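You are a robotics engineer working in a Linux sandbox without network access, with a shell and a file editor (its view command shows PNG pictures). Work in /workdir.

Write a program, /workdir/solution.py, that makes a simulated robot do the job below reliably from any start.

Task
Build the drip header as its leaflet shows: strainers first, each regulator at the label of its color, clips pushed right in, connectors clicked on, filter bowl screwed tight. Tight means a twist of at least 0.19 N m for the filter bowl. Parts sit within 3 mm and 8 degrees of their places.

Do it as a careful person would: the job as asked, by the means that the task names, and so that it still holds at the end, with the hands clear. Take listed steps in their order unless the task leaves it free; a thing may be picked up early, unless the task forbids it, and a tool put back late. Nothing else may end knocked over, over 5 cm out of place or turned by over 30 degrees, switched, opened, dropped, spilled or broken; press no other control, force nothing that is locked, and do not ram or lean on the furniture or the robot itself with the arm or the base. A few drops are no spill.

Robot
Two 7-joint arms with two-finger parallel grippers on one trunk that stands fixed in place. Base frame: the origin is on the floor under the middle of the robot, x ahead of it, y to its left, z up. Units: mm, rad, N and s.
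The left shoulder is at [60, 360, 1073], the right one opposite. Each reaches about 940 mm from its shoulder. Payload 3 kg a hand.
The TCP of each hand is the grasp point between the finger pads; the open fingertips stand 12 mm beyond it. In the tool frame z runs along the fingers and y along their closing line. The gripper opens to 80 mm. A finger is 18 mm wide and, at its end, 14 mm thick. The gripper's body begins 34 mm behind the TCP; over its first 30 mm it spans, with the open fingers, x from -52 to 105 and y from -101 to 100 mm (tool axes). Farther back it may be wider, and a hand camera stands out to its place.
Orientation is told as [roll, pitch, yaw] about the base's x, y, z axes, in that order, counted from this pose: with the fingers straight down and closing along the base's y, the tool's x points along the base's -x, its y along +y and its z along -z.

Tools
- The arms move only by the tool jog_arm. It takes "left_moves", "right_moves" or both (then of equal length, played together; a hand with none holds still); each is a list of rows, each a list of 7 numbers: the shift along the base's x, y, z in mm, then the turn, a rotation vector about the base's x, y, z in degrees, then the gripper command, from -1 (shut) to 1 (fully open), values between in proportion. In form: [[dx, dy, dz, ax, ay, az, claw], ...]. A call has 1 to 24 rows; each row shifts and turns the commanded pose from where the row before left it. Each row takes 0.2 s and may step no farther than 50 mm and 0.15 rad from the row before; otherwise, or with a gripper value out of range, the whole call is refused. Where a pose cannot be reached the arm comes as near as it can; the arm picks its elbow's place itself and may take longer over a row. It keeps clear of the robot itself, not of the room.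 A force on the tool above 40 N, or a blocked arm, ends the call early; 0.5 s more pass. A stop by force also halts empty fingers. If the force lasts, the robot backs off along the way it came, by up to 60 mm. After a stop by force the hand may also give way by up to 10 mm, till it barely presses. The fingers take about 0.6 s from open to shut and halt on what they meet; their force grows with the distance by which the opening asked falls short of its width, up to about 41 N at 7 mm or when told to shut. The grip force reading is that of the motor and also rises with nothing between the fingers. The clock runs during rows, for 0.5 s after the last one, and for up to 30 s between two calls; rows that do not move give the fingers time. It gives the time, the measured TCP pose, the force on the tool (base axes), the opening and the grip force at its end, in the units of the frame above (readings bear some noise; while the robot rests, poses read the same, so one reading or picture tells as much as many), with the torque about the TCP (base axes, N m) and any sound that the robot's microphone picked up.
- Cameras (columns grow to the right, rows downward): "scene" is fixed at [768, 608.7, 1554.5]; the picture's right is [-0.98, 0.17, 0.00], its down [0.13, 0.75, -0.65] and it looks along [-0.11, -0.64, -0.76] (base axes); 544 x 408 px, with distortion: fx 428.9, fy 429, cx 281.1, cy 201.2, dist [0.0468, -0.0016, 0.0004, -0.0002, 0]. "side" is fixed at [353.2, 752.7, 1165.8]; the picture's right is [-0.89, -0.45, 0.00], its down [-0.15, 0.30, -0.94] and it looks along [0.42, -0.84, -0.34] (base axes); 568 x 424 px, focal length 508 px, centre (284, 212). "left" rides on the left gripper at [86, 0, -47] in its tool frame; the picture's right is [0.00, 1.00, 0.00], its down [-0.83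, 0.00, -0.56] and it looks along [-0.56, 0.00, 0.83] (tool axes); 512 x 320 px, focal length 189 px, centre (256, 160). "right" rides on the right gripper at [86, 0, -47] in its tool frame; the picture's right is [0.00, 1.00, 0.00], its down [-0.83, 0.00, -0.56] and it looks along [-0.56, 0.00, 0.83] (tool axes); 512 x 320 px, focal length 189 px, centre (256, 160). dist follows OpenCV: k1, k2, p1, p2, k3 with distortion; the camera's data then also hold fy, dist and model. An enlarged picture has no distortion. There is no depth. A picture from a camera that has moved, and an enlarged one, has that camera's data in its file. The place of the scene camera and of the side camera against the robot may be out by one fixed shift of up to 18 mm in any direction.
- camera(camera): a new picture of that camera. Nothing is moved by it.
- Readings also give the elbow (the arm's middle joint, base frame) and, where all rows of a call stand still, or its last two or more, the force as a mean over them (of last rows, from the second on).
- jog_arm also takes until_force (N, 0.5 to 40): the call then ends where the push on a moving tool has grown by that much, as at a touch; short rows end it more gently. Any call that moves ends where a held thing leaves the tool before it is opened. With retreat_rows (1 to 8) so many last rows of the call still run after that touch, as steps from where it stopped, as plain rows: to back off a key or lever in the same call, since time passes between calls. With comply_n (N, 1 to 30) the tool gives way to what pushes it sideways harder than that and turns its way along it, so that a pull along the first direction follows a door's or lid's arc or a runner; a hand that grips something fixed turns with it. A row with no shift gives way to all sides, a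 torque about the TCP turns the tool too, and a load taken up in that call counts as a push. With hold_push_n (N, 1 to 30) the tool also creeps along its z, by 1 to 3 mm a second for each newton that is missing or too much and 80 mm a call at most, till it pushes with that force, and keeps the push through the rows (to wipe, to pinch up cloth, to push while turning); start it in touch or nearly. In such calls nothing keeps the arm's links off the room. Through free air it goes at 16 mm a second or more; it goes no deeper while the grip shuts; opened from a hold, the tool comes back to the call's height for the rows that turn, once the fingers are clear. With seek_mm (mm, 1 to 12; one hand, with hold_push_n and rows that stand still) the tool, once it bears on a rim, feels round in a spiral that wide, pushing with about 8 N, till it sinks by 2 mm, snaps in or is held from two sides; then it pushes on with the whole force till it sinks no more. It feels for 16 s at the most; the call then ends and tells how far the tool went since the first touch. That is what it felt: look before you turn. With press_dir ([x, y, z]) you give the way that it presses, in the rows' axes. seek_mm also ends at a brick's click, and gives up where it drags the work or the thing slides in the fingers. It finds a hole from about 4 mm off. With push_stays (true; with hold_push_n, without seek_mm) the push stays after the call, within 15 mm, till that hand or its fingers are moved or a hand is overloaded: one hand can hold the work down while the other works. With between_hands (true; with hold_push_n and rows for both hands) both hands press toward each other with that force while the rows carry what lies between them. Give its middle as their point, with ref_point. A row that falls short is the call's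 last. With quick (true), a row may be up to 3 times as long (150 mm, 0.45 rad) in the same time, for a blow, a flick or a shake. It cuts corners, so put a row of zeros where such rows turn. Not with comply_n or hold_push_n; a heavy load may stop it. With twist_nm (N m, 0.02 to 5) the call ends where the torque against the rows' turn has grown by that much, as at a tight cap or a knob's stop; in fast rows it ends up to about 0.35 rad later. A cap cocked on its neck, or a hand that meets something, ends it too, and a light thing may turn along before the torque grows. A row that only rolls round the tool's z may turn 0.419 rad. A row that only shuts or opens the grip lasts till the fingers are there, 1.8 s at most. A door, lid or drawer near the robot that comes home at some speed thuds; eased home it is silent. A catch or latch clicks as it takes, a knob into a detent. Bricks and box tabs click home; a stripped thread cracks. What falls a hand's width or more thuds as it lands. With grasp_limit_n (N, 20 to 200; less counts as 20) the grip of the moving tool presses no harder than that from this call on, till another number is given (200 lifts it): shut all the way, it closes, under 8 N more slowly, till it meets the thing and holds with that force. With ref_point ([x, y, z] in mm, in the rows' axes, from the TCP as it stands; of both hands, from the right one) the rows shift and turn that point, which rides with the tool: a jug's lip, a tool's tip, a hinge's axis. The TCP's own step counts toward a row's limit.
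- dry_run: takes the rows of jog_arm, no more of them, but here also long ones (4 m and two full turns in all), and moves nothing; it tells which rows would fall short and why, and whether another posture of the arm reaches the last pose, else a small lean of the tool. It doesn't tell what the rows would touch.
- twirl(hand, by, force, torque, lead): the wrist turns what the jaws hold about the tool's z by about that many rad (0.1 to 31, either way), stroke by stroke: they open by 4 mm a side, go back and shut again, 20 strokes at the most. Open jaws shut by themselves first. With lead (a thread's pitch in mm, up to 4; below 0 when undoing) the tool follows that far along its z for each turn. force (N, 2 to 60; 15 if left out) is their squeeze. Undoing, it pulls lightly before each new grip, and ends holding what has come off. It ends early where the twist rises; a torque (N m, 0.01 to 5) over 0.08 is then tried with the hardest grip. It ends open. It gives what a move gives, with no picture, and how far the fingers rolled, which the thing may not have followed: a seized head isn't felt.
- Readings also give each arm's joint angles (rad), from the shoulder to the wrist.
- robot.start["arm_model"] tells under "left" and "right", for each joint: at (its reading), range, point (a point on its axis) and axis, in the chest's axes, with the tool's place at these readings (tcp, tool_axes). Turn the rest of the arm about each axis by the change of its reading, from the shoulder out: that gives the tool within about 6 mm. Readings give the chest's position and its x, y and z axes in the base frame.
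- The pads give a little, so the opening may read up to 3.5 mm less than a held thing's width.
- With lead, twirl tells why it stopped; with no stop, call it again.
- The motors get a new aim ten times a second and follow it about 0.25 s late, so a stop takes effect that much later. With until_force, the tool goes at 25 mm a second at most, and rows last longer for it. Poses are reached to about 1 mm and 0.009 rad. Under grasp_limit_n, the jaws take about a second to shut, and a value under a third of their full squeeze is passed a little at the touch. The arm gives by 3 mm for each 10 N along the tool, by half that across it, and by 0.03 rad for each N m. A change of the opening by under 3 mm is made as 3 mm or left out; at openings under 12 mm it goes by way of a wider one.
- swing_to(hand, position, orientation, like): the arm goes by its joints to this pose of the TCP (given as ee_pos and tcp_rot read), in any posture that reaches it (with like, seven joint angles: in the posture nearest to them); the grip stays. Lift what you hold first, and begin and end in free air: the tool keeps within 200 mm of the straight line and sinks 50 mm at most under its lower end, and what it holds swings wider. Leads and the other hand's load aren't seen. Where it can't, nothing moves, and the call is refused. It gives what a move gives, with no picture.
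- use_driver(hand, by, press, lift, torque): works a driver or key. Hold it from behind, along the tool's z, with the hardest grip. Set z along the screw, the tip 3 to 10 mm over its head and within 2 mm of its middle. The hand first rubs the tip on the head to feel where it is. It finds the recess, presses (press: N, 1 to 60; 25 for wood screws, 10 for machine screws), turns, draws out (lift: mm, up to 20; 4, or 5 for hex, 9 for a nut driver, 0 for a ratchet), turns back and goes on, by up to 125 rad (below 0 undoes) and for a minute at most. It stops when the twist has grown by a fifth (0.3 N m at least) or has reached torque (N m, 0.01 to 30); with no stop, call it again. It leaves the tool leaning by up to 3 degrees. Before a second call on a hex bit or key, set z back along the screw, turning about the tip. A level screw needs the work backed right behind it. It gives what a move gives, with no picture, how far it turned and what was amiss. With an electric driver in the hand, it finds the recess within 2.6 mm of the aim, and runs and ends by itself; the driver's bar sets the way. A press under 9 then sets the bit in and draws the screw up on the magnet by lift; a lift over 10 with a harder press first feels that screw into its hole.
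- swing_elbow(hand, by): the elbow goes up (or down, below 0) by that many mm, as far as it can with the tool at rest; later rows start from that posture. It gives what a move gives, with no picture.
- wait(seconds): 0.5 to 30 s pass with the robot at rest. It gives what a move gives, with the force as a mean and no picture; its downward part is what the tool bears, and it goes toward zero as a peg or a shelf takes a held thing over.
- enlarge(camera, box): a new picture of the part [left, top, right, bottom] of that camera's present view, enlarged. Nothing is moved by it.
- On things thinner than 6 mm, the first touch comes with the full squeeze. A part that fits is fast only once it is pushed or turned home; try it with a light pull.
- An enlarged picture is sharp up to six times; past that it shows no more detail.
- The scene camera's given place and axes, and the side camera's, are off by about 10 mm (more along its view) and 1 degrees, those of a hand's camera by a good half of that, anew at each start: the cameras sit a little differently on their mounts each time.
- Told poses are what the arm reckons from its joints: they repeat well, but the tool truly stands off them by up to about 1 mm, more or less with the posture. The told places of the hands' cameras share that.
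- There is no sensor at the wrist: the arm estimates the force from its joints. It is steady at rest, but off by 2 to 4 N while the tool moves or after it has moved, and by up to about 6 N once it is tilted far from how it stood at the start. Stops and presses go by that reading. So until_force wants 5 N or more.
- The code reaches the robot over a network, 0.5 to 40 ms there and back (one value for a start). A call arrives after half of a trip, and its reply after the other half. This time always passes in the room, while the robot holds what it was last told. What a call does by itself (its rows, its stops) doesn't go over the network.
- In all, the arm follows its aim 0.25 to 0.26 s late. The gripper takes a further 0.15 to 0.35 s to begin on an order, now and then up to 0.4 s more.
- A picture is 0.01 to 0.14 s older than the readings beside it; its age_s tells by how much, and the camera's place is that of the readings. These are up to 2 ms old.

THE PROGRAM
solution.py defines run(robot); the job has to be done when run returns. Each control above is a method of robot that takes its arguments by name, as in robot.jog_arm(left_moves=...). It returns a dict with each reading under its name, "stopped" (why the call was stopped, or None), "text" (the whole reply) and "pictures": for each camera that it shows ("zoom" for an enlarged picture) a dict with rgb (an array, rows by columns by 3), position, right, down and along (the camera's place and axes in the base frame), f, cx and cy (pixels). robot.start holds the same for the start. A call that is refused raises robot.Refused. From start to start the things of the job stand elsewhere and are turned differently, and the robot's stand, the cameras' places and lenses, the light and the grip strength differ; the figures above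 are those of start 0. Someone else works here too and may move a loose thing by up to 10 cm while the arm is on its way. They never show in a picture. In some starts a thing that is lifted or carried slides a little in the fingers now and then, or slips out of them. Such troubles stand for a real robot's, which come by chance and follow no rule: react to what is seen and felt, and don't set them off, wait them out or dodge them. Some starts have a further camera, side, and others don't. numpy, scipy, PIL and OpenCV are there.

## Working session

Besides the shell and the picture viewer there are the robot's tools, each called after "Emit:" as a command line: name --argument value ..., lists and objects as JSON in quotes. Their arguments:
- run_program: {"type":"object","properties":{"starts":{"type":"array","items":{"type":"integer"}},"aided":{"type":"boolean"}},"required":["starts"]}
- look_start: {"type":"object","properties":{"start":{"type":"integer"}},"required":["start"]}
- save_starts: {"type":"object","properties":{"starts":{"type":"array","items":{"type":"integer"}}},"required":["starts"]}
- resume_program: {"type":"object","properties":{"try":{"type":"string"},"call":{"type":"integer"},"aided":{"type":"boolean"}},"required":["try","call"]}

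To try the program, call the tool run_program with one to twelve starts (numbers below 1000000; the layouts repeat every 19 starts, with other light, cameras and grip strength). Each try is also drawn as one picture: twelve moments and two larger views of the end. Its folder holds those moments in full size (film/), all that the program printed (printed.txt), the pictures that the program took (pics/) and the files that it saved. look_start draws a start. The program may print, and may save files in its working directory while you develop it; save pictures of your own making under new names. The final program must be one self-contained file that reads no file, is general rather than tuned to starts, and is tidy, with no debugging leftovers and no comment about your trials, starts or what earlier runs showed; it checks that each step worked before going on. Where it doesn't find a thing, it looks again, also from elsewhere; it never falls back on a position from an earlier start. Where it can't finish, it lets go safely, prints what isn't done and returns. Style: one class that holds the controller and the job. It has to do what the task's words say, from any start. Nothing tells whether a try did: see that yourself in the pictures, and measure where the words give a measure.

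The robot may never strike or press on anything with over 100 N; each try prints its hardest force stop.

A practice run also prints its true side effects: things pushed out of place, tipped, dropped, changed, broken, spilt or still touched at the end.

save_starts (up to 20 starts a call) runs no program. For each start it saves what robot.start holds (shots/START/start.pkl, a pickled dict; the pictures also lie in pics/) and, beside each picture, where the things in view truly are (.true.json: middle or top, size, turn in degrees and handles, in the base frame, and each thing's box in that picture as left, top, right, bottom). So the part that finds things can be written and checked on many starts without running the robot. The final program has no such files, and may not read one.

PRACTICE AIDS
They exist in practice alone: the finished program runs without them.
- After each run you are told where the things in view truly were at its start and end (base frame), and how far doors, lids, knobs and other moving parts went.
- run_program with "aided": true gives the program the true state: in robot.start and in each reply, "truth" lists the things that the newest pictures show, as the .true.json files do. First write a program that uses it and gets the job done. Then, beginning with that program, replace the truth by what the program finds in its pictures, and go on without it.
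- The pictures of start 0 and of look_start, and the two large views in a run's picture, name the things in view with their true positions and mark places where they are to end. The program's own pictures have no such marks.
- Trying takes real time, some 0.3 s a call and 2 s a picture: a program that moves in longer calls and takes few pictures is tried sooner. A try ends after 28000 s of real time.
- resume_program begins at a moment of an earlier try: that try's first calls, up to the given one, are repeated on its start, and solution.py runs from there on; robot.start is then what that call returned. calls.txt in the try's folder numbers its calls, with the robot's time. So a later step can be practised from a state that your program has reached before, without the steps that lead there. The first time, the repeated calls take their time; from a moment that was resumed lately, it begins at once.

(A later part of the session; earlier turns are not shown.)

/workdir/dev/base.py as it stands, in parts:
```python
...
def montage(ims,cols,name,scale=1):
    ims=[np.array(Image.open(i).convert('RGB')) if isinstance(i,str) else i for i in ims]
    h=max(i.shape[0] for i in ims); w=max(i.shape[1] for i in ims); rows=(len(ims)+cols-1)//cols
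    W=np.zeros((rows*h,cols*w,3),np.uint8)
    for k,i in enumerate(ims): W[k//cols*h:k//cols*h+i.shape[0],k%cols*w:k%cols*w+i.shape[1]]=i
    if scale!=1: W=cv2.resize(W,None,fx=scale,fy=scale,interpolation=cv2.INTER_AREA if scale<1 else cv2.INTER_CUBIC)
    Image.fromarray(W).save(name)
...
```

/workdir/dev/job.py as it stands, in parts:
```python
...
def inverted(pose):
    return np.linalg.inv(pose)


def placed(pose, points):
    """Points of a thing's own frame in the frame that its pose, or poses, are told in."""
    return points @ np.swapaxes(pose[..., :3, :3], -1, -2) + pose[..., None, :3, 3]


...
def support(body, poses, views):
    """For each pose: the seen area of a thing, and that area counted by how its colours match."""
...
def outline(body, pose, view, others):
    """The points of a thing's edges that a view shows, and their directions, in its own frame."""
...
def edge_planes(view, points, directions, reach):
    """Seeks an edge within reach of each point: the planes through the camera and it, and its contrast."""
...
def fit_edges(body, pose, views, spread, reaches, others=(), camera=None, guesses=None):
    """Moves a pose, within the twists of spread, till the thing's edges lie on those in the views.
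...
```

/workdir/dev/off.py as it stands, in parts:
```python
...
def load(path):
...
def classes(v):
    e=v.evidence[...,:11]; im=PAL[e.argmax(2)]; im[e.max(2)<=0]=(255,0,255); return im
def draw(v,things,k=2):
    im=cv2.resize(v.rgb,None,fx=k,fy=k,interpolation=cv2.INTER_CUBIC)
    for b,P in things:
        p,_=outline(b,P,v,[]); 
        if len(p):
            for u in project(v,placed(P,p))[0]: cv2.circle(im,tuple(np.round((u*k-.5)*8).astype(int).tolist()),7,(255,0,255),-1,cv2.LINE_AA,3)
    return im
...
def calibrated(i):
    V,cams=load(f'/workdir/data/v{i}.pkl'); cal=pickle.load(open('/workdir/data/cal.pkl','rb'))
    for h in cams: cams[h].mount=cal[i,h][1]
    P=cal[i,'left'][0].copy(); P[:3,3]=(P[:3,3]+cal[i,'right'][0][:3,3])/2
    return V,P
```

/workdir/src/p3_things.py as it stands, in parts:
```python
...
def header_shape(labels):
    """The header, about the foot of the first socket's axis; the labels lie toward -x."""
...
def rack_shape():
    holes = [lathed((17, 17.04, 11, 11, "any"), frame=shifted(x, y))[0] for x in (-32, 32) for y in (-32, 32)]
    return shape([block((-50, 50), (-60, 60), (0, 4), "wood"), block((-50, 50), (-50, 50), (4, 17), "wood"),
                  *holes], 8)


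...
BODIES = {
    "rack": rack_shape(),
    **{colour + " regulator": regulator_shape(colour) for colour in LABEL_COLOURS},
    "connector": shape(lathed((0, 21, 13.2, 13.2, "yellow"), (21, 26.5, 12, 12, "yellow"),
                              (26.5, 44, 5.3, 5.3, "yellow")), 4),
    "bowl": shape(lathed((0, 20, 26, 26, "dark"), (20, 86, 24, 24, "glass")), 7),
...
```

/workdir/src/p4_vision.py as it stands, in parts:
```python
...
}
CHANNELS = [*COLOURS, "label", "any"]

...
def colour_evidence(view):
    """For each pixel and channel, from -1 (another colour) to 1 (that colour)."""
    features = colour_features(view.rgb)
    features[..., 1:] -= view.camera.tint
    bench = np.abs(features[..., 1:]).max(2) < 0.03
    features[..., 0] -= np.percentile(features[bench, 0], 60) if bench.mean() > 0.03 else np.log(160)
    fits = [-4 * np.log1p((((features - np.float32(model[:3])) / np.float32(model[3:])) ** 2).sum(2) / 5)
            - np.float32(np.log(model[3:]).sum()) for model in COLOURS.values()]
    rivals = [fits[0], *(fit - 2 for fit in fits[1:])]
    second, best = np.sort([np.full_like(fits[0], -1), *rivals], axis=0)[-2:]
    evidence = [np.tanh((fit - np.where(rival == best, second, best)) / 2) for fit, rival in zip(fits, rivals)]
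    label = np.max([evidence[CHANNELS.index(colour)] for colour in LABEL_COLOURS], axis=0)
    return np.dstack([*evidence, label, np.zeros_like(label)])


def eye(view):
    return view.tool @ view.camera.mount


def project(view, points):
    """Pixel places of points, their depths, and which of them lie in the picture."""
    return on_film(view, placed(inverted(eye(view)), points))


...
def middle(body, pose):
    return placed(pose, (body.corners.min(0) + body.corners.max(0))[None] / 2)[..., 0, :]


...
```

```bash
cd /workdir/src; sed -i 's/11, 11, "any"/11, 11, "wood"/' p3_things.py; sed -i 's/CHANNELS = \[\*COLOURS, "label", "any"\]/CHANNELS = [*COLOURS, "label"]/; s/np.dstack(\[\*evidence, label, np.zeros_like(label)\])/np.dstack([*evidence, label])/' p4_vision.py
cat > /tmp/t6.py <<'E'
from off import *
H=header_shape(['green','red','yellow','blue']); ims=[]
for a in sys.argv[1:]:
    i,k,n=a.split(','); i=int(i); V,P=calibrated(i); D,R=pickle.load(open(f'/workdir/data/d{i}.pkl','rb'))
    if k[0].isdigit(): c=np.array([float(k),float(n),770])
    else: kk,p=[d for d in D if k in d[0]][int(n)]; c=middle(BODIES[kk],p); print(a,c,p[:3,2])
    vs=sorted([v for v in V[:12] if project(v,c[None])[2][0]],key=lambda v:np.linalg.norm(eye(v)[:3,3]-c))
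    for v in (vs*2)[:2]:
        u=project(v,c[None])[0][0].astype(int); im=draw(v,[(BODIES[k_],p_) for k_,p_ in D]); cl=cv2.resize(classes(v),None,fx=2,fy=2,interpolation=0)
        for m in(im,cl): ims.append(np.pad(m,((100,100),(100,100),(0,0)))[2*u[1]:2*u[1]+200,2*u[0]:2*u[0]+200])
montage(ims,8,'/tmp/a.png')
E
/workdir/dev/py /tmp/t6.py 4,conn,0 9,conn,0 10,conn,3 10,clip,3 5,bowl,0 7,bowl,0 11,bowl,0 16,bowl,0
```

```text
4,conn,0 [ 602.42 -444.59  762.44] [-0.  0.  1.]
9,conn,0 [ 631.31 -254.07  761.35] [-0.03  0.01  1.  ]
10,conn,3 [ 556.03 -257.22  754.19] [ 0.98 -0.17  0.02]
10,clip,3 [ 977.54 -237.63  749.59] [0.14 0.   0.99]
5,bowl,0 [833.37 303.96 783.52] [-0.  0.  1.]
7,bowl,0 [814.78 229.16 785.41] [-0. -0.  1.]
11,bowl,0 [824.75 265.64 783.31] [-0.01 -0.    1.  ]
16,bowl,0 [846.62 275.61 765.9 ] [-0.17  0.99 -0.02]
```

View /tmp/a.png

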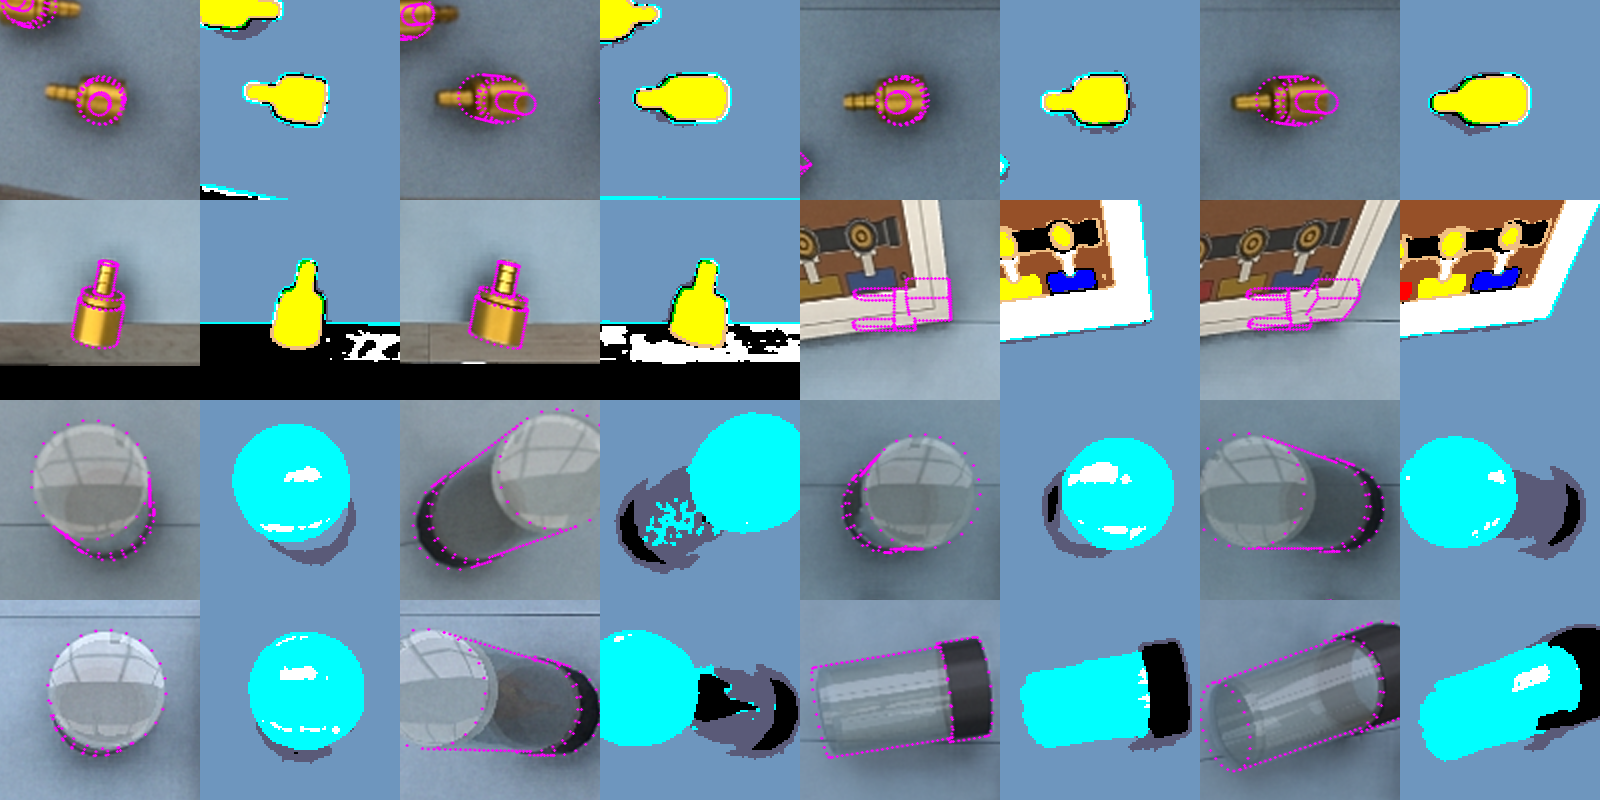

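```bash
cat > /workdir/dev/resid.py <<'E'
from off import *
def groups(B,pts,dirs):
    """label, and two offset directions per sample"""
    lab=np.full(len(pts),'',object); D=np.zeros((len(pts),2,3))
    for n,p in enumerate(B.pieces):
        if p.barrel:
            F,z0,z1,r0,r1=p.barrel; q=placed(inverted(F),pts); r=np.hypot(q[:,0],q[:,1]); rad=np.c_[q[:,:2]/(r[:,None]+1e-9),0*r]@F[:3,:3].T; ax=F[:3,2]; par=np.abs(dirs@ax)
            for nm,m in[(f'circ r{r0} z{z0}',(abs(r-r0)<.05)&(abs(q[:,2]-z0)<.06)&(par<.1)),(f'circ r{r1} z{z1}',(abs(r-r1)<.05)&(abs(q[:,2]-z1)<.06)&(par<.1)),(f'sil r{r0} z{z0}-{z1}',(par>.8)&(q[:,2]>z0)&(q[:,2]<z1)&(abs(r-r0-(r1-r0)*(q[:,2]-z0)/(z1-z0))<.05))]:
                m&=lab==''; lab[m]=nm; D[m,0]=rad[m]; D[m,1]=ax*(nm[0]=='c')
    for i in np.flatnonzero(lab==''):
        a=np.abs(dirs[i]).argmax(); o=[k for k in range(3) if k!=a]; lab[i]='line '+' '.join(f'{"xyz"[k]}{pts[i,k]:.1f}' for k in o) if abs(dirs[i,a])>.999 else 'slant'; D[i]=np.eye(3)[o]
    return lab,D
def report(B,items,reach=1.8,minn=60,free=True):
    R={}
    for P,v,oth in items:
        if free:
            sp=np.c_[eye(v)[:3,:2].T,np.zeros((2,3))]*1.5; P,s=fit_edges(B,P,[v],sp,(1.5,1),oth)
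            if s<.35: continue
        pts,dirs=outline(B,P,v,oth)
        if len(pts)<10: continue
        n,c=edge_planes(v,placed(P,pts),dirs@P[:3,:3].T,reach); miss=(n*placed(inverted(eye(v))@P,pts)).sum(1); nb=n@(inverted(eye(v))@P)[:3,:3]
        lab,D=groups(B,pts,dirs); J=np.einsum('nij,nj->ni',D,nb)
        for l in set(lab): m=lab==l; R.setdefault(l,[]).append(np.c_[J[m],miss[m],c[m]])
    for l in sorted(R):
        A=np.vstack(R[l]); n0=len(A); A=A[A[:,3]>2.5]
        if len(A)<minn: continue
        x=np.zeros(2)
        for _ in range(10):
            r=A[:,2]+A[:,:2]@x; w=np.minimum(A[:,3]/12,1)/(1+(r/.35)**2); x-=np.linalg.solve(A[:,:2].T@(w[:,None]*A[:,:2])+.002*w.sum()*np.eye(2),A[:,:2].T@(w*r)+.002*w.sum()*x)
        print(f'  {l:26s} n={n0:6d} sharp={len(A)/n0:.2f} c={np.median(A[:,3]):4.0f} med={np.median(abs(A[:,2])):.2f}->{np.median(abs(r)):.2f} d={x}')
E
cat > /tmp/t7.py <<'E'
from resid import *
H=header_shape(['green','red','yellow','blue']); cal=pickle.load(open('/workdir/data/cal.pkl','rb'))
def gen():
    for i in (0,2,3,6,8,10,11,15,16,17):
        V,P=calibrated(i)
        for v in V:
            if support(H,P[None],[v])[0][0]>25000: yield cal[i,v.hand][0],v,[]
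report(H,gen(),minn=300)
E
time /workdir/dev/py /tmp/t7.py
```

```text
  circ r11.75 z87.2          n= 11722 sharp=0.95 c=  38 med=0.19->0.18 d=[-0.18  0.13]
  circ r12.5 z-218           n=   868 sharp=0.61 c=   9 med=0.62->0.35 d=[-0.1  -1.17]
  circ r12.5 z133            n=   731 sharp=0.99 c=  37 med=0.30->0.22 d=[0.37 0.1 ]
  circ r13.5 z133            n=   806 sharp=1.00 c=  34 med=0.30->0.26 d=[-0.4   0.05]
  circ r13.5 z157            n=   706 sharp=0.82 c=  35 med=1.42->0.22 d=[-0.45 -1.82]
  circ r14.5 z-218           n=  1263 sharp=0.49 c=   8 med=0.78->0.70 d=[-0.21  0.14]
  circ r14.5 z-232           n=  1379 sharp=0.55 c=  20 med=0.68->0.63 d=[-0.26 -1.11]
  circ r17 z30               n=  3592 sharp=0.51 c=   9 med=0.60->0.49 d=[ 0.17 -1.32]
  circ r17 z87.2             n= 11747 sharp=1.00 c=  33 med=0.12->0.10 d=[ 0.03 -0.12]
  circ r19.3 z68.3           n=  2069 sharp=0.99 c=  25 med=0.18->0.15 d=[-0.06 -0.16]
  circ r20.5 z52             n=  1278 sharp=0.83 c=  13 med=0.63->0.62 d=[-0.18  0.04]
  circ r27 z18               n=   850 sharp=0.98 c=  24 med=0.93->0.18 d=[-0.35  1.4 ]
  circ r27 z52               n=  1766 sharp=0.98 c=  25 med=0.18->0.16 d=[-0.05  0.06]
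  circ r7.5 z83.2            n=  1855 sharp=0.98 c=  30 med=0.18->0.17 d=[-0.06 -0.06]
  circ r9.3 z68.3            n=  1486 sharp=0.98 c=  27 med=0.19->0.19 d=[0.08 0.01]
  line x-35.0 z18.4          n=  5605 sharp=1.00 c=  26 med=0.15->0.14 d=[-0.08 -0.01]
  line x-59.0 z18.4          n=  5368 sharp=0.98 c=  27 med=0.64->0.37 d=[-0.22 -0.84]
  line x-60.0 z0.0           n=  5942 sharp=0.94 c=  12 med=0.57->0.20 d=[0.31 0.54]
  line x-60.0 z18.0          n=  8318 sharp=0.95 c=  26 med=0.50->0.27 d=[ 0.66 -0.56]
  line x50.0 z18.0           n=  4750 sharp=1.00 c=  25 med=0.51->0.14 d=[-0.07 -0.95]
  line y-102.0 z18.4         n=   592 sharp=1.00 c=  30 med=0.07->0.06 d=[0.06 0.05]
  line y-158.0 z18.4         n=   535 sharp=1.00 c=  29 med=0.17->0.08 d=[-0.18  0.08]
  line y-167.0 z18.4         n=   523 sharp=1.00 c=  31 med=0.17->0.09 d=[-0.19 -0.01]
  line y-223.0 z18.4         n=   342 sharp=0.99 c=  32 med=0.13->0.11 d=[-0.02  0.1 ]
  line y-242.0 z18.0         n=  1282 sharp=0.53 c=  19 med=1.40->0.32 d=[-1.97 -0.12]
  line y-28.0 z18.4          n=   587 sharp=1.00 c=  22 med=0.19->0.10 d=[0.22 0.07]
  line y-37.0 z18.4          n=   592 sharp=1.00 c=  16 med=0.08->0.08 d=[-0.03  0.05]
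  line y-93.0 z18.4          n=   597 sharp=1.00 c=  17 med=0.09->0.08 d=[0.08 0.05]
  line y155.0 z18.0          n=   705 sharp=1.00 c=  22 med=0.42->0.16 d=[-0.08 -0.7 ]
  line y28.0 z18.4           n=   535 sharp=1.00 c=  22 med=0.10->0.11 d=[-0.01  0.04]
  sil r12.5 z-218-133        n= 13306 sharp=0.80 c=  11 med=0.44->0.40 d=[-0.3  0. ]
  sil r13.5 z133-157         n=   772 sharp=0.99 c=  26 med=0.46->0.35 d=[-0.32  0.  ]
  sil r14.5 z-232--218       n=   660 sharp=0.85 c=  17 med=0.53->0.47 d=[-0.48  0.  ]
  sil r17 z30-87.2           n= 16036 sharp=1.00 c=  33 med=0.24->0.18 d=[-0.17  0.  ]
  sil r20.5 z52-68.3         n=   955 sharp=0.97 c=  20 med=0.57->0.41 d=[0.39 0.  ]
  sil r27 z18-52             n=  1469 sharp=1.00 c=  26 med=0.30->0.20 d=[-0.21  0.  ]
  sil r9.3 z68.3-83.2        n=   840 sharp=0.92 c=  27 med=0.63->0.45 d=[0.51 0.  ]
real	0m34.626s
user	0m34.137s
sys	0m0.447s
```

```bash
cd /workdir; ls; ls src dev data | head -150; wc -l src/*; cat src/p1_geometry.py src/p2_shapes.py
```

```text
data
dev
m1.png
m2.png
pics
runs
shots
solution.py
src
start0
summ.py
summ.txt
data:
cal.pkl
d0.pkl
d1.pkl
d10.pkl
d11.pkl
d12.pkl
d13.pkl
d14.pkl
d15.pkl
d16.pkl
d17.pkl
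d18.pkl
d2.pkl
d3.pkl
d4.pkl
d5.pkl
d6.pkl
d7.pkl
d8.pkl
d9.pkl
h0.pkl
h1.pkl
h10.pkl
h11.pkl
h12.pkl
h13.pkl
h14.pkl
h15.pkl
h16.pkl
h17.pkl
h18.pkl
h2.pkl
h3.pkl
h4.pkl
h5.pkl
h6.pkl
h7.pkl
h8.pkl
h9.pkl
stats.pkl
v0.pkl
v1.pkl
v10.pkl
v11.pkl
v12.pkl
v13.pkl
v14.pkl
v15.pkl
v16.pkl
v17.pkl
v18.pkl
v2.pkl
v3.pkl
v4.pkl
v5.pkl
v6.pkl
v7.pkl
v8.pkl
v9.pkl

dev:
__pycache__
base.py
build.sh
cal_A_left.pkl
cal_A_right.pkl
cal_B_left.pkl
cal_B_right.pkl
fit1.py
geo.py
job.py
off.py
py
rect.py
resid.py

src:
p1_geometry.py
p2_shapes.py
p3_things.py
p4_vision.py
p9_job.py
  126 src/p1_geometry.py
   95 src/p2_shapes.py
   55 src/p3_things.py
  301 src/p4_vision.py
   84 src/p9_job.py
  661 total
"""Builds the drip header: strainers, regulators, clips, connectors, filter screen, bowl.

Lengths are in mm. A pose is a 4 x 4 matrix in the base frame. The z axis of a round part
runs from its foot to its top; the y axis of a clip runs from its handle to its tips.
"""
from itertools import product
from types import SimpleNamespace as Record

import cv2
import numpy as np
from scipy.spatial import ConvexHull
from scipy.spatial.transform import Rotation


# ---------------------------------------------------------------- poses

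def rotated(vector):
    """The pose, or poses, of a turn about the origin by a rotation vector."""
    vector = np.array(vector, float)
    pose = np.zeros(vector.shape[:-1] + (4, 4))
    pose[..., :3, :3] = Rotation.from_rotvec(vector).as_matrix()
    pose[..., 3, 3] = 1
    return pose


def turned(axis, degrees):
    return rotated(np.multiply.outer(np.radians(degrees), np.eye(3)["xyz".index(axis)]))


def shifted(x=0.0, y=0.0, z=0.0):
    shift = np.stack(np.broadcast_arrays(x, y, z), -1)
    pose = np.tile(np.eye(4), shift.shape[:-1] + (1, 1))
    pose[..., :3, 3] = shift
    return pose


def inverted(pose):
    return np.linalg.inv(pose)


def placed(pose, points):
    """Points of a thing's own frame in the frame that its pose, or poses, are told in."""
    return points @ np.swapaxes(pose[..., :3, :3], -1, -2) + pose[..., None, :3, 3]


def difference(start, end):
    """The shift and the rotation vector that lead from one pose to another."""
    turn = end[..., :3, :3] @ np.swapaxes(start[..., :3, :3], -1, -2)
    return end[..., :3, 3] - start[..., :3, 3], Rotation.from_matrix(turn).as_rotvec()


def nudged(pose, twist, pivot):
    """The pose after a shift (twist[:3]) and a turn (twist[3:]) about a pivot."""
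    motion = rotated(twist[..., 3:])
    motion[..., :3, 3] = twist[..., :3] + pivot - motion[..., :3, :3] @ pivot
    return motion @ pose


def leaning(azimuth, tilt, side=1):
    """Fingers that lean from straight down toward an azimuth; side 1 has the camera ahead."""
    return turned("z", azimuth) @ turned("y", -tilt) @ np.diag([side, -side, -1.0, 1.0])


def unit(vectors):
    return vectors / (np.linalg.norm(vectors, axis=-1, keepdims=True) + 1e-9)


# ---------------------------------------------------------------- arms

EASY_POSTURE = np.array([0, 0.4, 0, 1.6, 0, 1.3, -0.8])
POSTURE_SPREAD = np.array([1.2, 0.7, 0.3, 0.8, 1.2, 1.2, 2.8])
POSTURE_WEIGHT = np.array([0, 0, 0.6, 0, 0.3, 0, 0])


def arm_model(start, hand):
    """An arm's joint axes, with a table of postures from which to solve for a pose."""
    told, chest = start["arm_model"][hand], np.eye(4)
    chest[:3, :3], chest[:3, 3] = np.transpose(start["chest axes"]), start["chest position"]
    tool = shifted(*told["tcp"])
    tool[:3, :3] = Rotation.from_matrix(np.transpose(told["tool_axes"])).as_matrix()
    arm = Record(zero=np.array(told["at"]), limits=np.transpose(told["range"]), tool=chest @ tool,
                 points=placed(chest, np.array(told["point"])),
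                 axes=unit(np.array(told["axis"])) @ chest[:3, :3].T)
    arm.postures = EASY_POSTURE + POSTURE_SPREAD * np.random.default_rng(0).uniform(-1, 1, (6000, 7))
    arm.keys = pose_keys(forward(arm, arm.postures)[0])
    arm.handicaps = np.float32(0.5 * (arm.keys ** 2).sum(1) + 0.06 * arm.postures[:, 4] ** 2)
    return arm


def pose_keys(poses):
    wrist = poses[:, :3, 3] - 200 * poses[:, :3, 2]
    return np.hstack([wrist / 400, poses[:, :3, 0], poses[:, :3, 2]]).astype(np.float32)


def forward(arm, postures):
    """For each posture: the tool's pose, a point on each joint's axis and that axis."""
    link, points, axes = np.tile(np.eye(4), (len(postures), 1, 1)), [], []
    for point, axis, angle in zip(arm.points, arm.axes, (postures - arm.zero).T):
        points.append(link[:, :3, :3] @ point + link[:, :3, 3])
        axes.append(link[:, :3, :3] @ axis)
        joint = rotated(np.outer(angle, axis))
        joint[:, :3, 3] = point - joint[:, :3, :3] @ point
        link = link @ joint
    return link @ arm.tool, np.stack(points, 1), np.stack(axes, 1)


def inverse(arm, poses):
    """Postures for the tool's poses, and the strain of each: infinite where out of reach."""
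    nearness = pose_keys(poses) @ arm.keys.T - arm.handicaps
    postures = arm.postures[nearness.argmax(1)]
    low, high = arm.limits[0] + 0.1, arm.limits[1] - 0.1
    low[3] = 0.62
    for step in range(40):
        tool, points, axes = forward(arm, postures)
        shift, turn = difference(tool, poses)
        error = np.hstack([shift / 300, turn])
        size = np.linalg.norm(error, axis=1, keepdims=True)
        slopes = np.concatenate([np.cross(axes, tool[:, None, :3, 3] - points) / 300, axes], 2)
        crowding = np.maximum(low + 0.35 - postures, 0) - np.maximum(postures - high + 0.35, 0)
        pull = (POSTURE_WEIGHT * (EASY_POSTURE - postures) + crowding) * (0.5 if step < 28 else 0)
        wanted = error / np.maximum(1, size / 0.4) - (pull[:, None] @ slopes)[:, 0]
        normal = np.swapaxes(slopes, 1, 2) @ slopes + 1e-3 * np.eye(6)
        change = pull + (slopes @ np.linalg.solve(normal, wanted[..., None]))[..., 0]
        postures = np.clip(postures + np.clip(change, -0.4, 0.4), low, high)
    strain = (POSTURE_WEIGHT * (postures - EASY_POSTURE) ** 2 + 40 * crowding ** 2).sum(1)
    return postures, np.where(size[:, 0] < 2e-3, strain, np.inf)


# ---------------------------------------------------------------- shapes

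FACETS = 16


def solid(corners, colour):
    """A convex piece: its corners, bounding planes, faces and sharp edges."""
    corners = np.array(corners, float)
    hull = ConvexHull(corners)
    planes = np.unique(hull.equations.round(4), axis=0)
    edges = [corners[np.delete(hull.simplices[face], corner)]
             for (face, corner), other in np.ndenumerate(hull.neighbors)
             if face < other and hull.equations[face, :3] @ hull.equations[other, :3] < 0.85]
    return Record(corners=corners, planes=planes, colour=colour, edges=edges, barrel=None,
                  faces=corners[hull.simplices], normals=hull.equations[:, :3])


def block(xs, ys, zs, colour):
    return solid(list(product(xs, ys, zs)), colour)


def ring(radius, z, count):
    angles = np.arange(count) * 2 * np.pi / count
    return np.c_[radius * np.cos(angles), radius * np.sin(angles), np.full(count, z)]


def lathed(*sections, frame=np.eye(4)):
    """Round pieces about a frame's z axis, from rows of z0, z1, r0, r1 and colour."""
    pieces = []
    for z0, z1, r0, r1, colour in sections:
        piece = solid(placed(frame, np.r_[ring(r0, z0, FACETS), ring(r1, z1, FACETS)]), colour)
        piece.edges, piece.barrel = [], (frame, z0, z1, r0, r1)
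        pieces.append(piece)
    return pieces


def stroke(start, end, spacing):
    """Points along a line, each followed by the line's direction."""
    count = max(1, round(np.linalg.norm(end - start) / spacing))
    points = start + np.outer((np.arange(count) + 0.5) / count, end - start)
    return np.c_[points, np.tile(unit(end - start), (count, 1))]


def shape(pieces, spacing):
    """A union of pieces, with samples of its skin and of the edges that show from any side."""
    planes = np.tile([0, 0, 0, -1.0], (len(pieces), max(len(p.planes) for p in pieces), 1))
    skin, colours, edges = [], [], []
    for index, piece in enumerate(pieces):
        planes[index, :len(piece.planes)] = piece.planes
        sides = piece.faces[:, 1:] - piece.faces[:, :1]
        areas = np.cumsum(np.linalg.norm(np.cross(sides[:, 0], sides[:, 1]), axis=1) / 2)
        face = np.searchsorted(areas, np.arange(spacing ** 2 / 2, areas[-1], spacing ** 2))
        shares = np.outer(np.arange(1, len(face) + 1), [0.7549, 0.5698]) % 1
        shares = np.where(shares.sum(1, keepdims=True) > 1, 1 - shares, shares)
        points = piece.faces[face, 0] + np.einsum("ni,nij->nj", shares, sides[face])
        skin.append(np.c_[points, piece.normals[face]])
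        colours += [piece.colour] * len(face)
        edges += [stroke(start, end, 0.7 * spacing) for start, end in piece.edges]
        if piece.barrel:
            frame, z0, z1, r0, r1 = piece.barrel
            for radius, z in ((r0, z0), (r1, z1)):
                rim = placed(frame, ring(radius, z, 24))
                edges.append(np.c_[rim, unit(np.roll(rim, 1, 0) - np.roll(rim, -1, 0))])
    skin, edges = np.vstack(skin), np.vstack(edges)
    probes = skin[:, :3] + 0.05 * skin[:, 3:]
    bare = ((planes[..., :3] @ probes.T + planes[..., 3:]).max(1) > 0).all(0)
    edges = edges[np.unique(edges[:, :3].round(1), axis=0, return_index=True)[1]]
    return Record(pieces=pieces, planes=planes, spacing=spacing, edges=edges,
                  points=skin[bare, :3], normals=skin[bare, 3:], colours=np.array(colours)[bare],
                  corners=np.vstack([piece.corners for piece in pieces]))


def hull_points(body):
    return np.r_[body.points, body.edges[:, :3], body.corners]


def slab(*levels):
    """A piece of the hand, from rows of z and the extents in x and y there."""
    return solid([(x, y, z) for z, xs, ys in levels for x in xs for y in ys], "white")


FINGER = shape([slab((12, (-9, 9), (0, 14)), (-10, (-9, 9), (0, 15))),
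                slab((-10, (-9, 9), (0, 17)), (-22, (-11, 11), (0, 27)), (-36, (-11, 11), (0, 27)))], 3.5)
PALM = shape([slab((-34, (-20, 20), (-102, 102)), (-100, (-32, 32), (-102, 102))),
              slab((-45, (-53, -20), (-17, 17)), (-82, (-53, -20), (-17, 17))),
              slab((-42, (75, 110), (-15, 15)), (-76, (75, 110), (-15, 15))),
              slab((-58, (80, 100), (-8, 8)), (-125, (10, 40), (-8, 8))),
              *lathed((-250, -100, 60, 52, "white"))], 8)


def hand_points(opening):
    finger = hull_points(FINGER) + (0, opening / 2, 0)
    return np.r_[finger, finger * (1, -1, 1), PALM.points, PALM.edges[:, :3]]
```

```bash
cd /workdir; cat src/p3_things.py src/p9_job.py
```

```text
# ---------------------------------------------------------------- the things on the bench

SOCKETS = (0.0, -65.0, -130.0, -195.0)
FILTER = 90.0
LABEL_COLOURS = ("green", "red", "yellow", "blue")


def header_shape(labels):
    """The header, about the foot of the first socket's axis; the labels lie toward -x."""
    pieces = [block((-60, 50), (-242, 155), (0, 18), "board"),
              *lathed((-232, -218, 14.5, 14.5, "dark"), (-218, 133, 12.5, 12.5, "dark"),
                      (133, 157, 13.5, 13.5, "yellow"), frame=shifted(z=33) @ turned("x", -90)),
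              *lathed((18, 52, 27, 27, "dark"), (52, 68.3, 20.5, 19.3, "dark"),
                      (68.3, 83.2, 9.3, 7.5, "dark"), frame=shifted(y=FILTER))]
    for y, label in zip(SOCKETS, labels):
        pieces += [block((-59, -35), (y - 28, y + 28), (18.36, 18.4), label),
                   *lathed((30, 87.2, 17, 17, "dark"), (87.2, 87.24, 11.75, 11.75, "dark"), frame=shifted(y=y))]
    return shape(pieces, 8)


def rack_shape():
    holes = [lathed((17, 17.04, 11, 11, "wood"), frame=shifted(x, y))[0] for x in (-32, 32) for y in (-32, 32)]
    return shape([block((-50, 50), (-60, 60), (0, 4), "wood"), block((-50, 50), (-50, 50), (4, 17), "wood"),
                  *holes], 8)


def regulator_shape(colour):
    return shape(lathed((0, 10, 10, 10, colour), (10, 18, 7, 7, colour), (18, 24, 10, 10, colour),
                        (24, 28, 15, 15, colour), (28, 55.5, 13, 13, colour),
                        (55.5, 70, 7.3, 7.3, "dark"), (70, 74, 7.3, 5.5, "dark")), 4.5)


def clip_shape():
    legs = [solid([(side * x, y, z) for x, y in ((7.5, 4.5), (12.3, 4.5), (7.5, 23.5), (12.3, 23.5),
                                                 (8.9, 28.5), (10.9, 28.5)) for z in (0, 3.5)], "white")
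            for side in (-1, 1)]
    return shape([block((-6, 6), (-28.5, -4.5), (0, 18), "white"),
                  block((-12.3, 12.3), (-7.5, 4.5), (0, 3.5), "white"), *legs], 3)


STANDING, LYING, UPENDED = np.eye(4), turned("y", 90), turned("y", 180)
BODIES = {
    "rack": rack_shape(),
    **{colour + " regulator": regulator_shape(colour) for colour in LABEL_COLOURS},
    "connector": shape(lathed((0, 21, 13.2, 13.2, "yellow"), (21, 26.5, 12, 12, "yellow"),
                              (26.5, 44, 5.3, 5.3, "yellow")), 4),
    "bowl": shape(lathed((0, 20, 26, 26, "dark"), (20, 86, 24, 24, "glass")), 7),
    "screen": shape(lathed((0, 8, 14.8, 14.8, "dark"), (8, 52, 14.3, 14.3, "mesh"),
                           (52, 60, 14.8, 14.8, "dark"), (60, 60.04, 9.7, 9.7, "dark")), 4.5),
    "clip": clip_shape(),
    "strainer": shape(lathed((0, 2, 9.7, 9.7, "dark"), (2, 16, 9.4, 9.4, "mesh"), (16, 18, 9.7, 9.7, "dark"),
                             (18, 18.04, 7.8, 7.8, "white"), (18, 54, 3.3, 3.3, "white"), (54, 58, 3.3, 2.3, "white")), 3),
}


# ---------------------------------------------------------------- the job

SIDES = {"left": 1, "right": -1}
BENCH = 740.0
MAP_ORIGIN, MAP_SIZE = np.array([400, -750]), (800, 1500)


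class DripHeaderJob:
    """The controller of both arms, and the job that they do."""

    def __init__(self, robot):
        self.robot = robot
        self.readings = dict(robot.start)
        self.arms = {hand: arm_model(robot.start, hand) for hand in SIDES}
        self.claws = {hand: robot.start[hand + "_opening"] / 40 - 1 for hand in SIDES}
        self.cameras = {hand: Record(mount=TOLD_MOUNT, tint=None) for hand in SIDES}
        self.bench = BENCH

    # ------------------------------------------------------------ motion

    def tool(self, hand):
        pose = shifted(*self.readings[hand + "_ee_pos"])
        pose[:3, :3] = Rotation.from_euler("xyz", self.readings[hand + "_tcp_rot"]).as_matrix()
        return pose @ leaning(0, 0, -1)

    def rows(self, hand, poses, step, turn):
        """Rows for jog_arm that lead through the poses, at most step mm and turn rad each."""
        poses = np.array([self.tool(hand), *poses])
        shifts, turns = difference(poses[:-1], poses[1:])
        lengths = np.maximum(np.linalg.norm(shifts, axis=1) / step, np.linalg.norm(turns, axis=1) / turn)
        marks = np.r_[0, np.cumsum(lengths + 1e-6)]
        stops = np.linspace(0, marks[-1], int(np.ceil(marks[-1])) + 1)
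        leg = np.clip(np.searchsorted(marks, stops) - 1, 0, len(lengths) - 1)
        share = ((stops - marks[leg]) / np.diff(marks)[leg])[:, None]
        path = rotated(share * turns[leg]) @ poses[leg]
        path[:, :3, 3] = poses[leg, :3, 3] + share * shifts[leg]
        shifts, turns = difference(path[:-1], path[1:])
        return np.c_[shifts, np.degrees(turns), np.full(len(shifts), np.clip(self.claws[hand], -1, 1))].tolist()

    def jog(self, hand, rows, **options):
        """Plays rows; returns why they were stopped, if they were."""
        for first in range(0, len(rows), 24):
            self.readings.update(self.robot.jog_arm(**{hand + "_moves": rows[first:first + 24]}, **options))
            if self.readings["stopped"]:
                break
        return self.readings["stopped"]

    def rest(self, hand, count=1):
        return [[0.0] * 6 + [float(np.clip(self.claws[hand], -1, 1))]] * count

    def move(self, hand, *poses, step=45):
        return self.jog(hand, self.rows(hand, poses, step, 0.14) + self.rest(hand))

    def travel(self, hand, goal):
        arm = self.arms[hand]
        posture, strain = inverse(arm, goal[None])
        path = forward(arm, np.linspace(self.readings[hand + "_joint angles"], posture[0], 50))[0]
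        path[0], path[-1] = self.tool(hand), goal
        path[:, 2, 3] = np.linspace(path[0, 2, 3], path[-1, 2, 3])
        lowest = placed(path, hand_points(80))[..., 2].min(1)
        path[:, 2, 3] = np.maximum(path[:, 2, 3], (path[:, 2, 3] + self.bench + 130 - lowest).max())
        self.move(hand, *path, goal)
        return posture[0]

    def look(self, hand, target=None, zoom=1.36):
        """A picture by a hand's camera: around a target, or of all that lies ahead of the fingers."""
        tool, camera, size = self.tool(hand), self.cameras[hand], np.array([512, 320])
        view = Record(hand=hand, tool=tool, camera=camera, f=189, centre=size / 2, rgb=np.empty(size[::-1]))
        spot = np.array([256, 0]) if target is None else project(view, target[None])[0][0]
        corner = np.clip(spot - size / zoom / 2, 0, size - size / zoom - 0.01)
        box = np.r_[corner, corner + size / zoom].tolist()
        picture = self.robot.enlarge(camera=hand, box=box)["pictures"]["zoom"]
        view.rgb, view.f, view.centre = picture["rgb"], picture["f"], np.array([picture["cx"], picture["cy"]])
        view.smooth = cv2.GaussianBlur(view.rgb.astype(np.float32), (0, 0), 0.7)
        gap = shifted(y=self.readings[hand + "_opening"] / 2)
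        view.own_hand = [(FINGER, tool @ gap), (FINGER, tool @ turned("z", 180) @ gap), (PALM, tool)]
        return view

    def vantage(self, hand, target, distance, orientation):
        """The tool's pose, so turned, whose camera looks at a target from a distance."""
        camera = orientation @ self.cameras[hand].mount
        return shifted(*(target - distance * camera[:3, 2] - camera[:3, 3])) @ orientation
```

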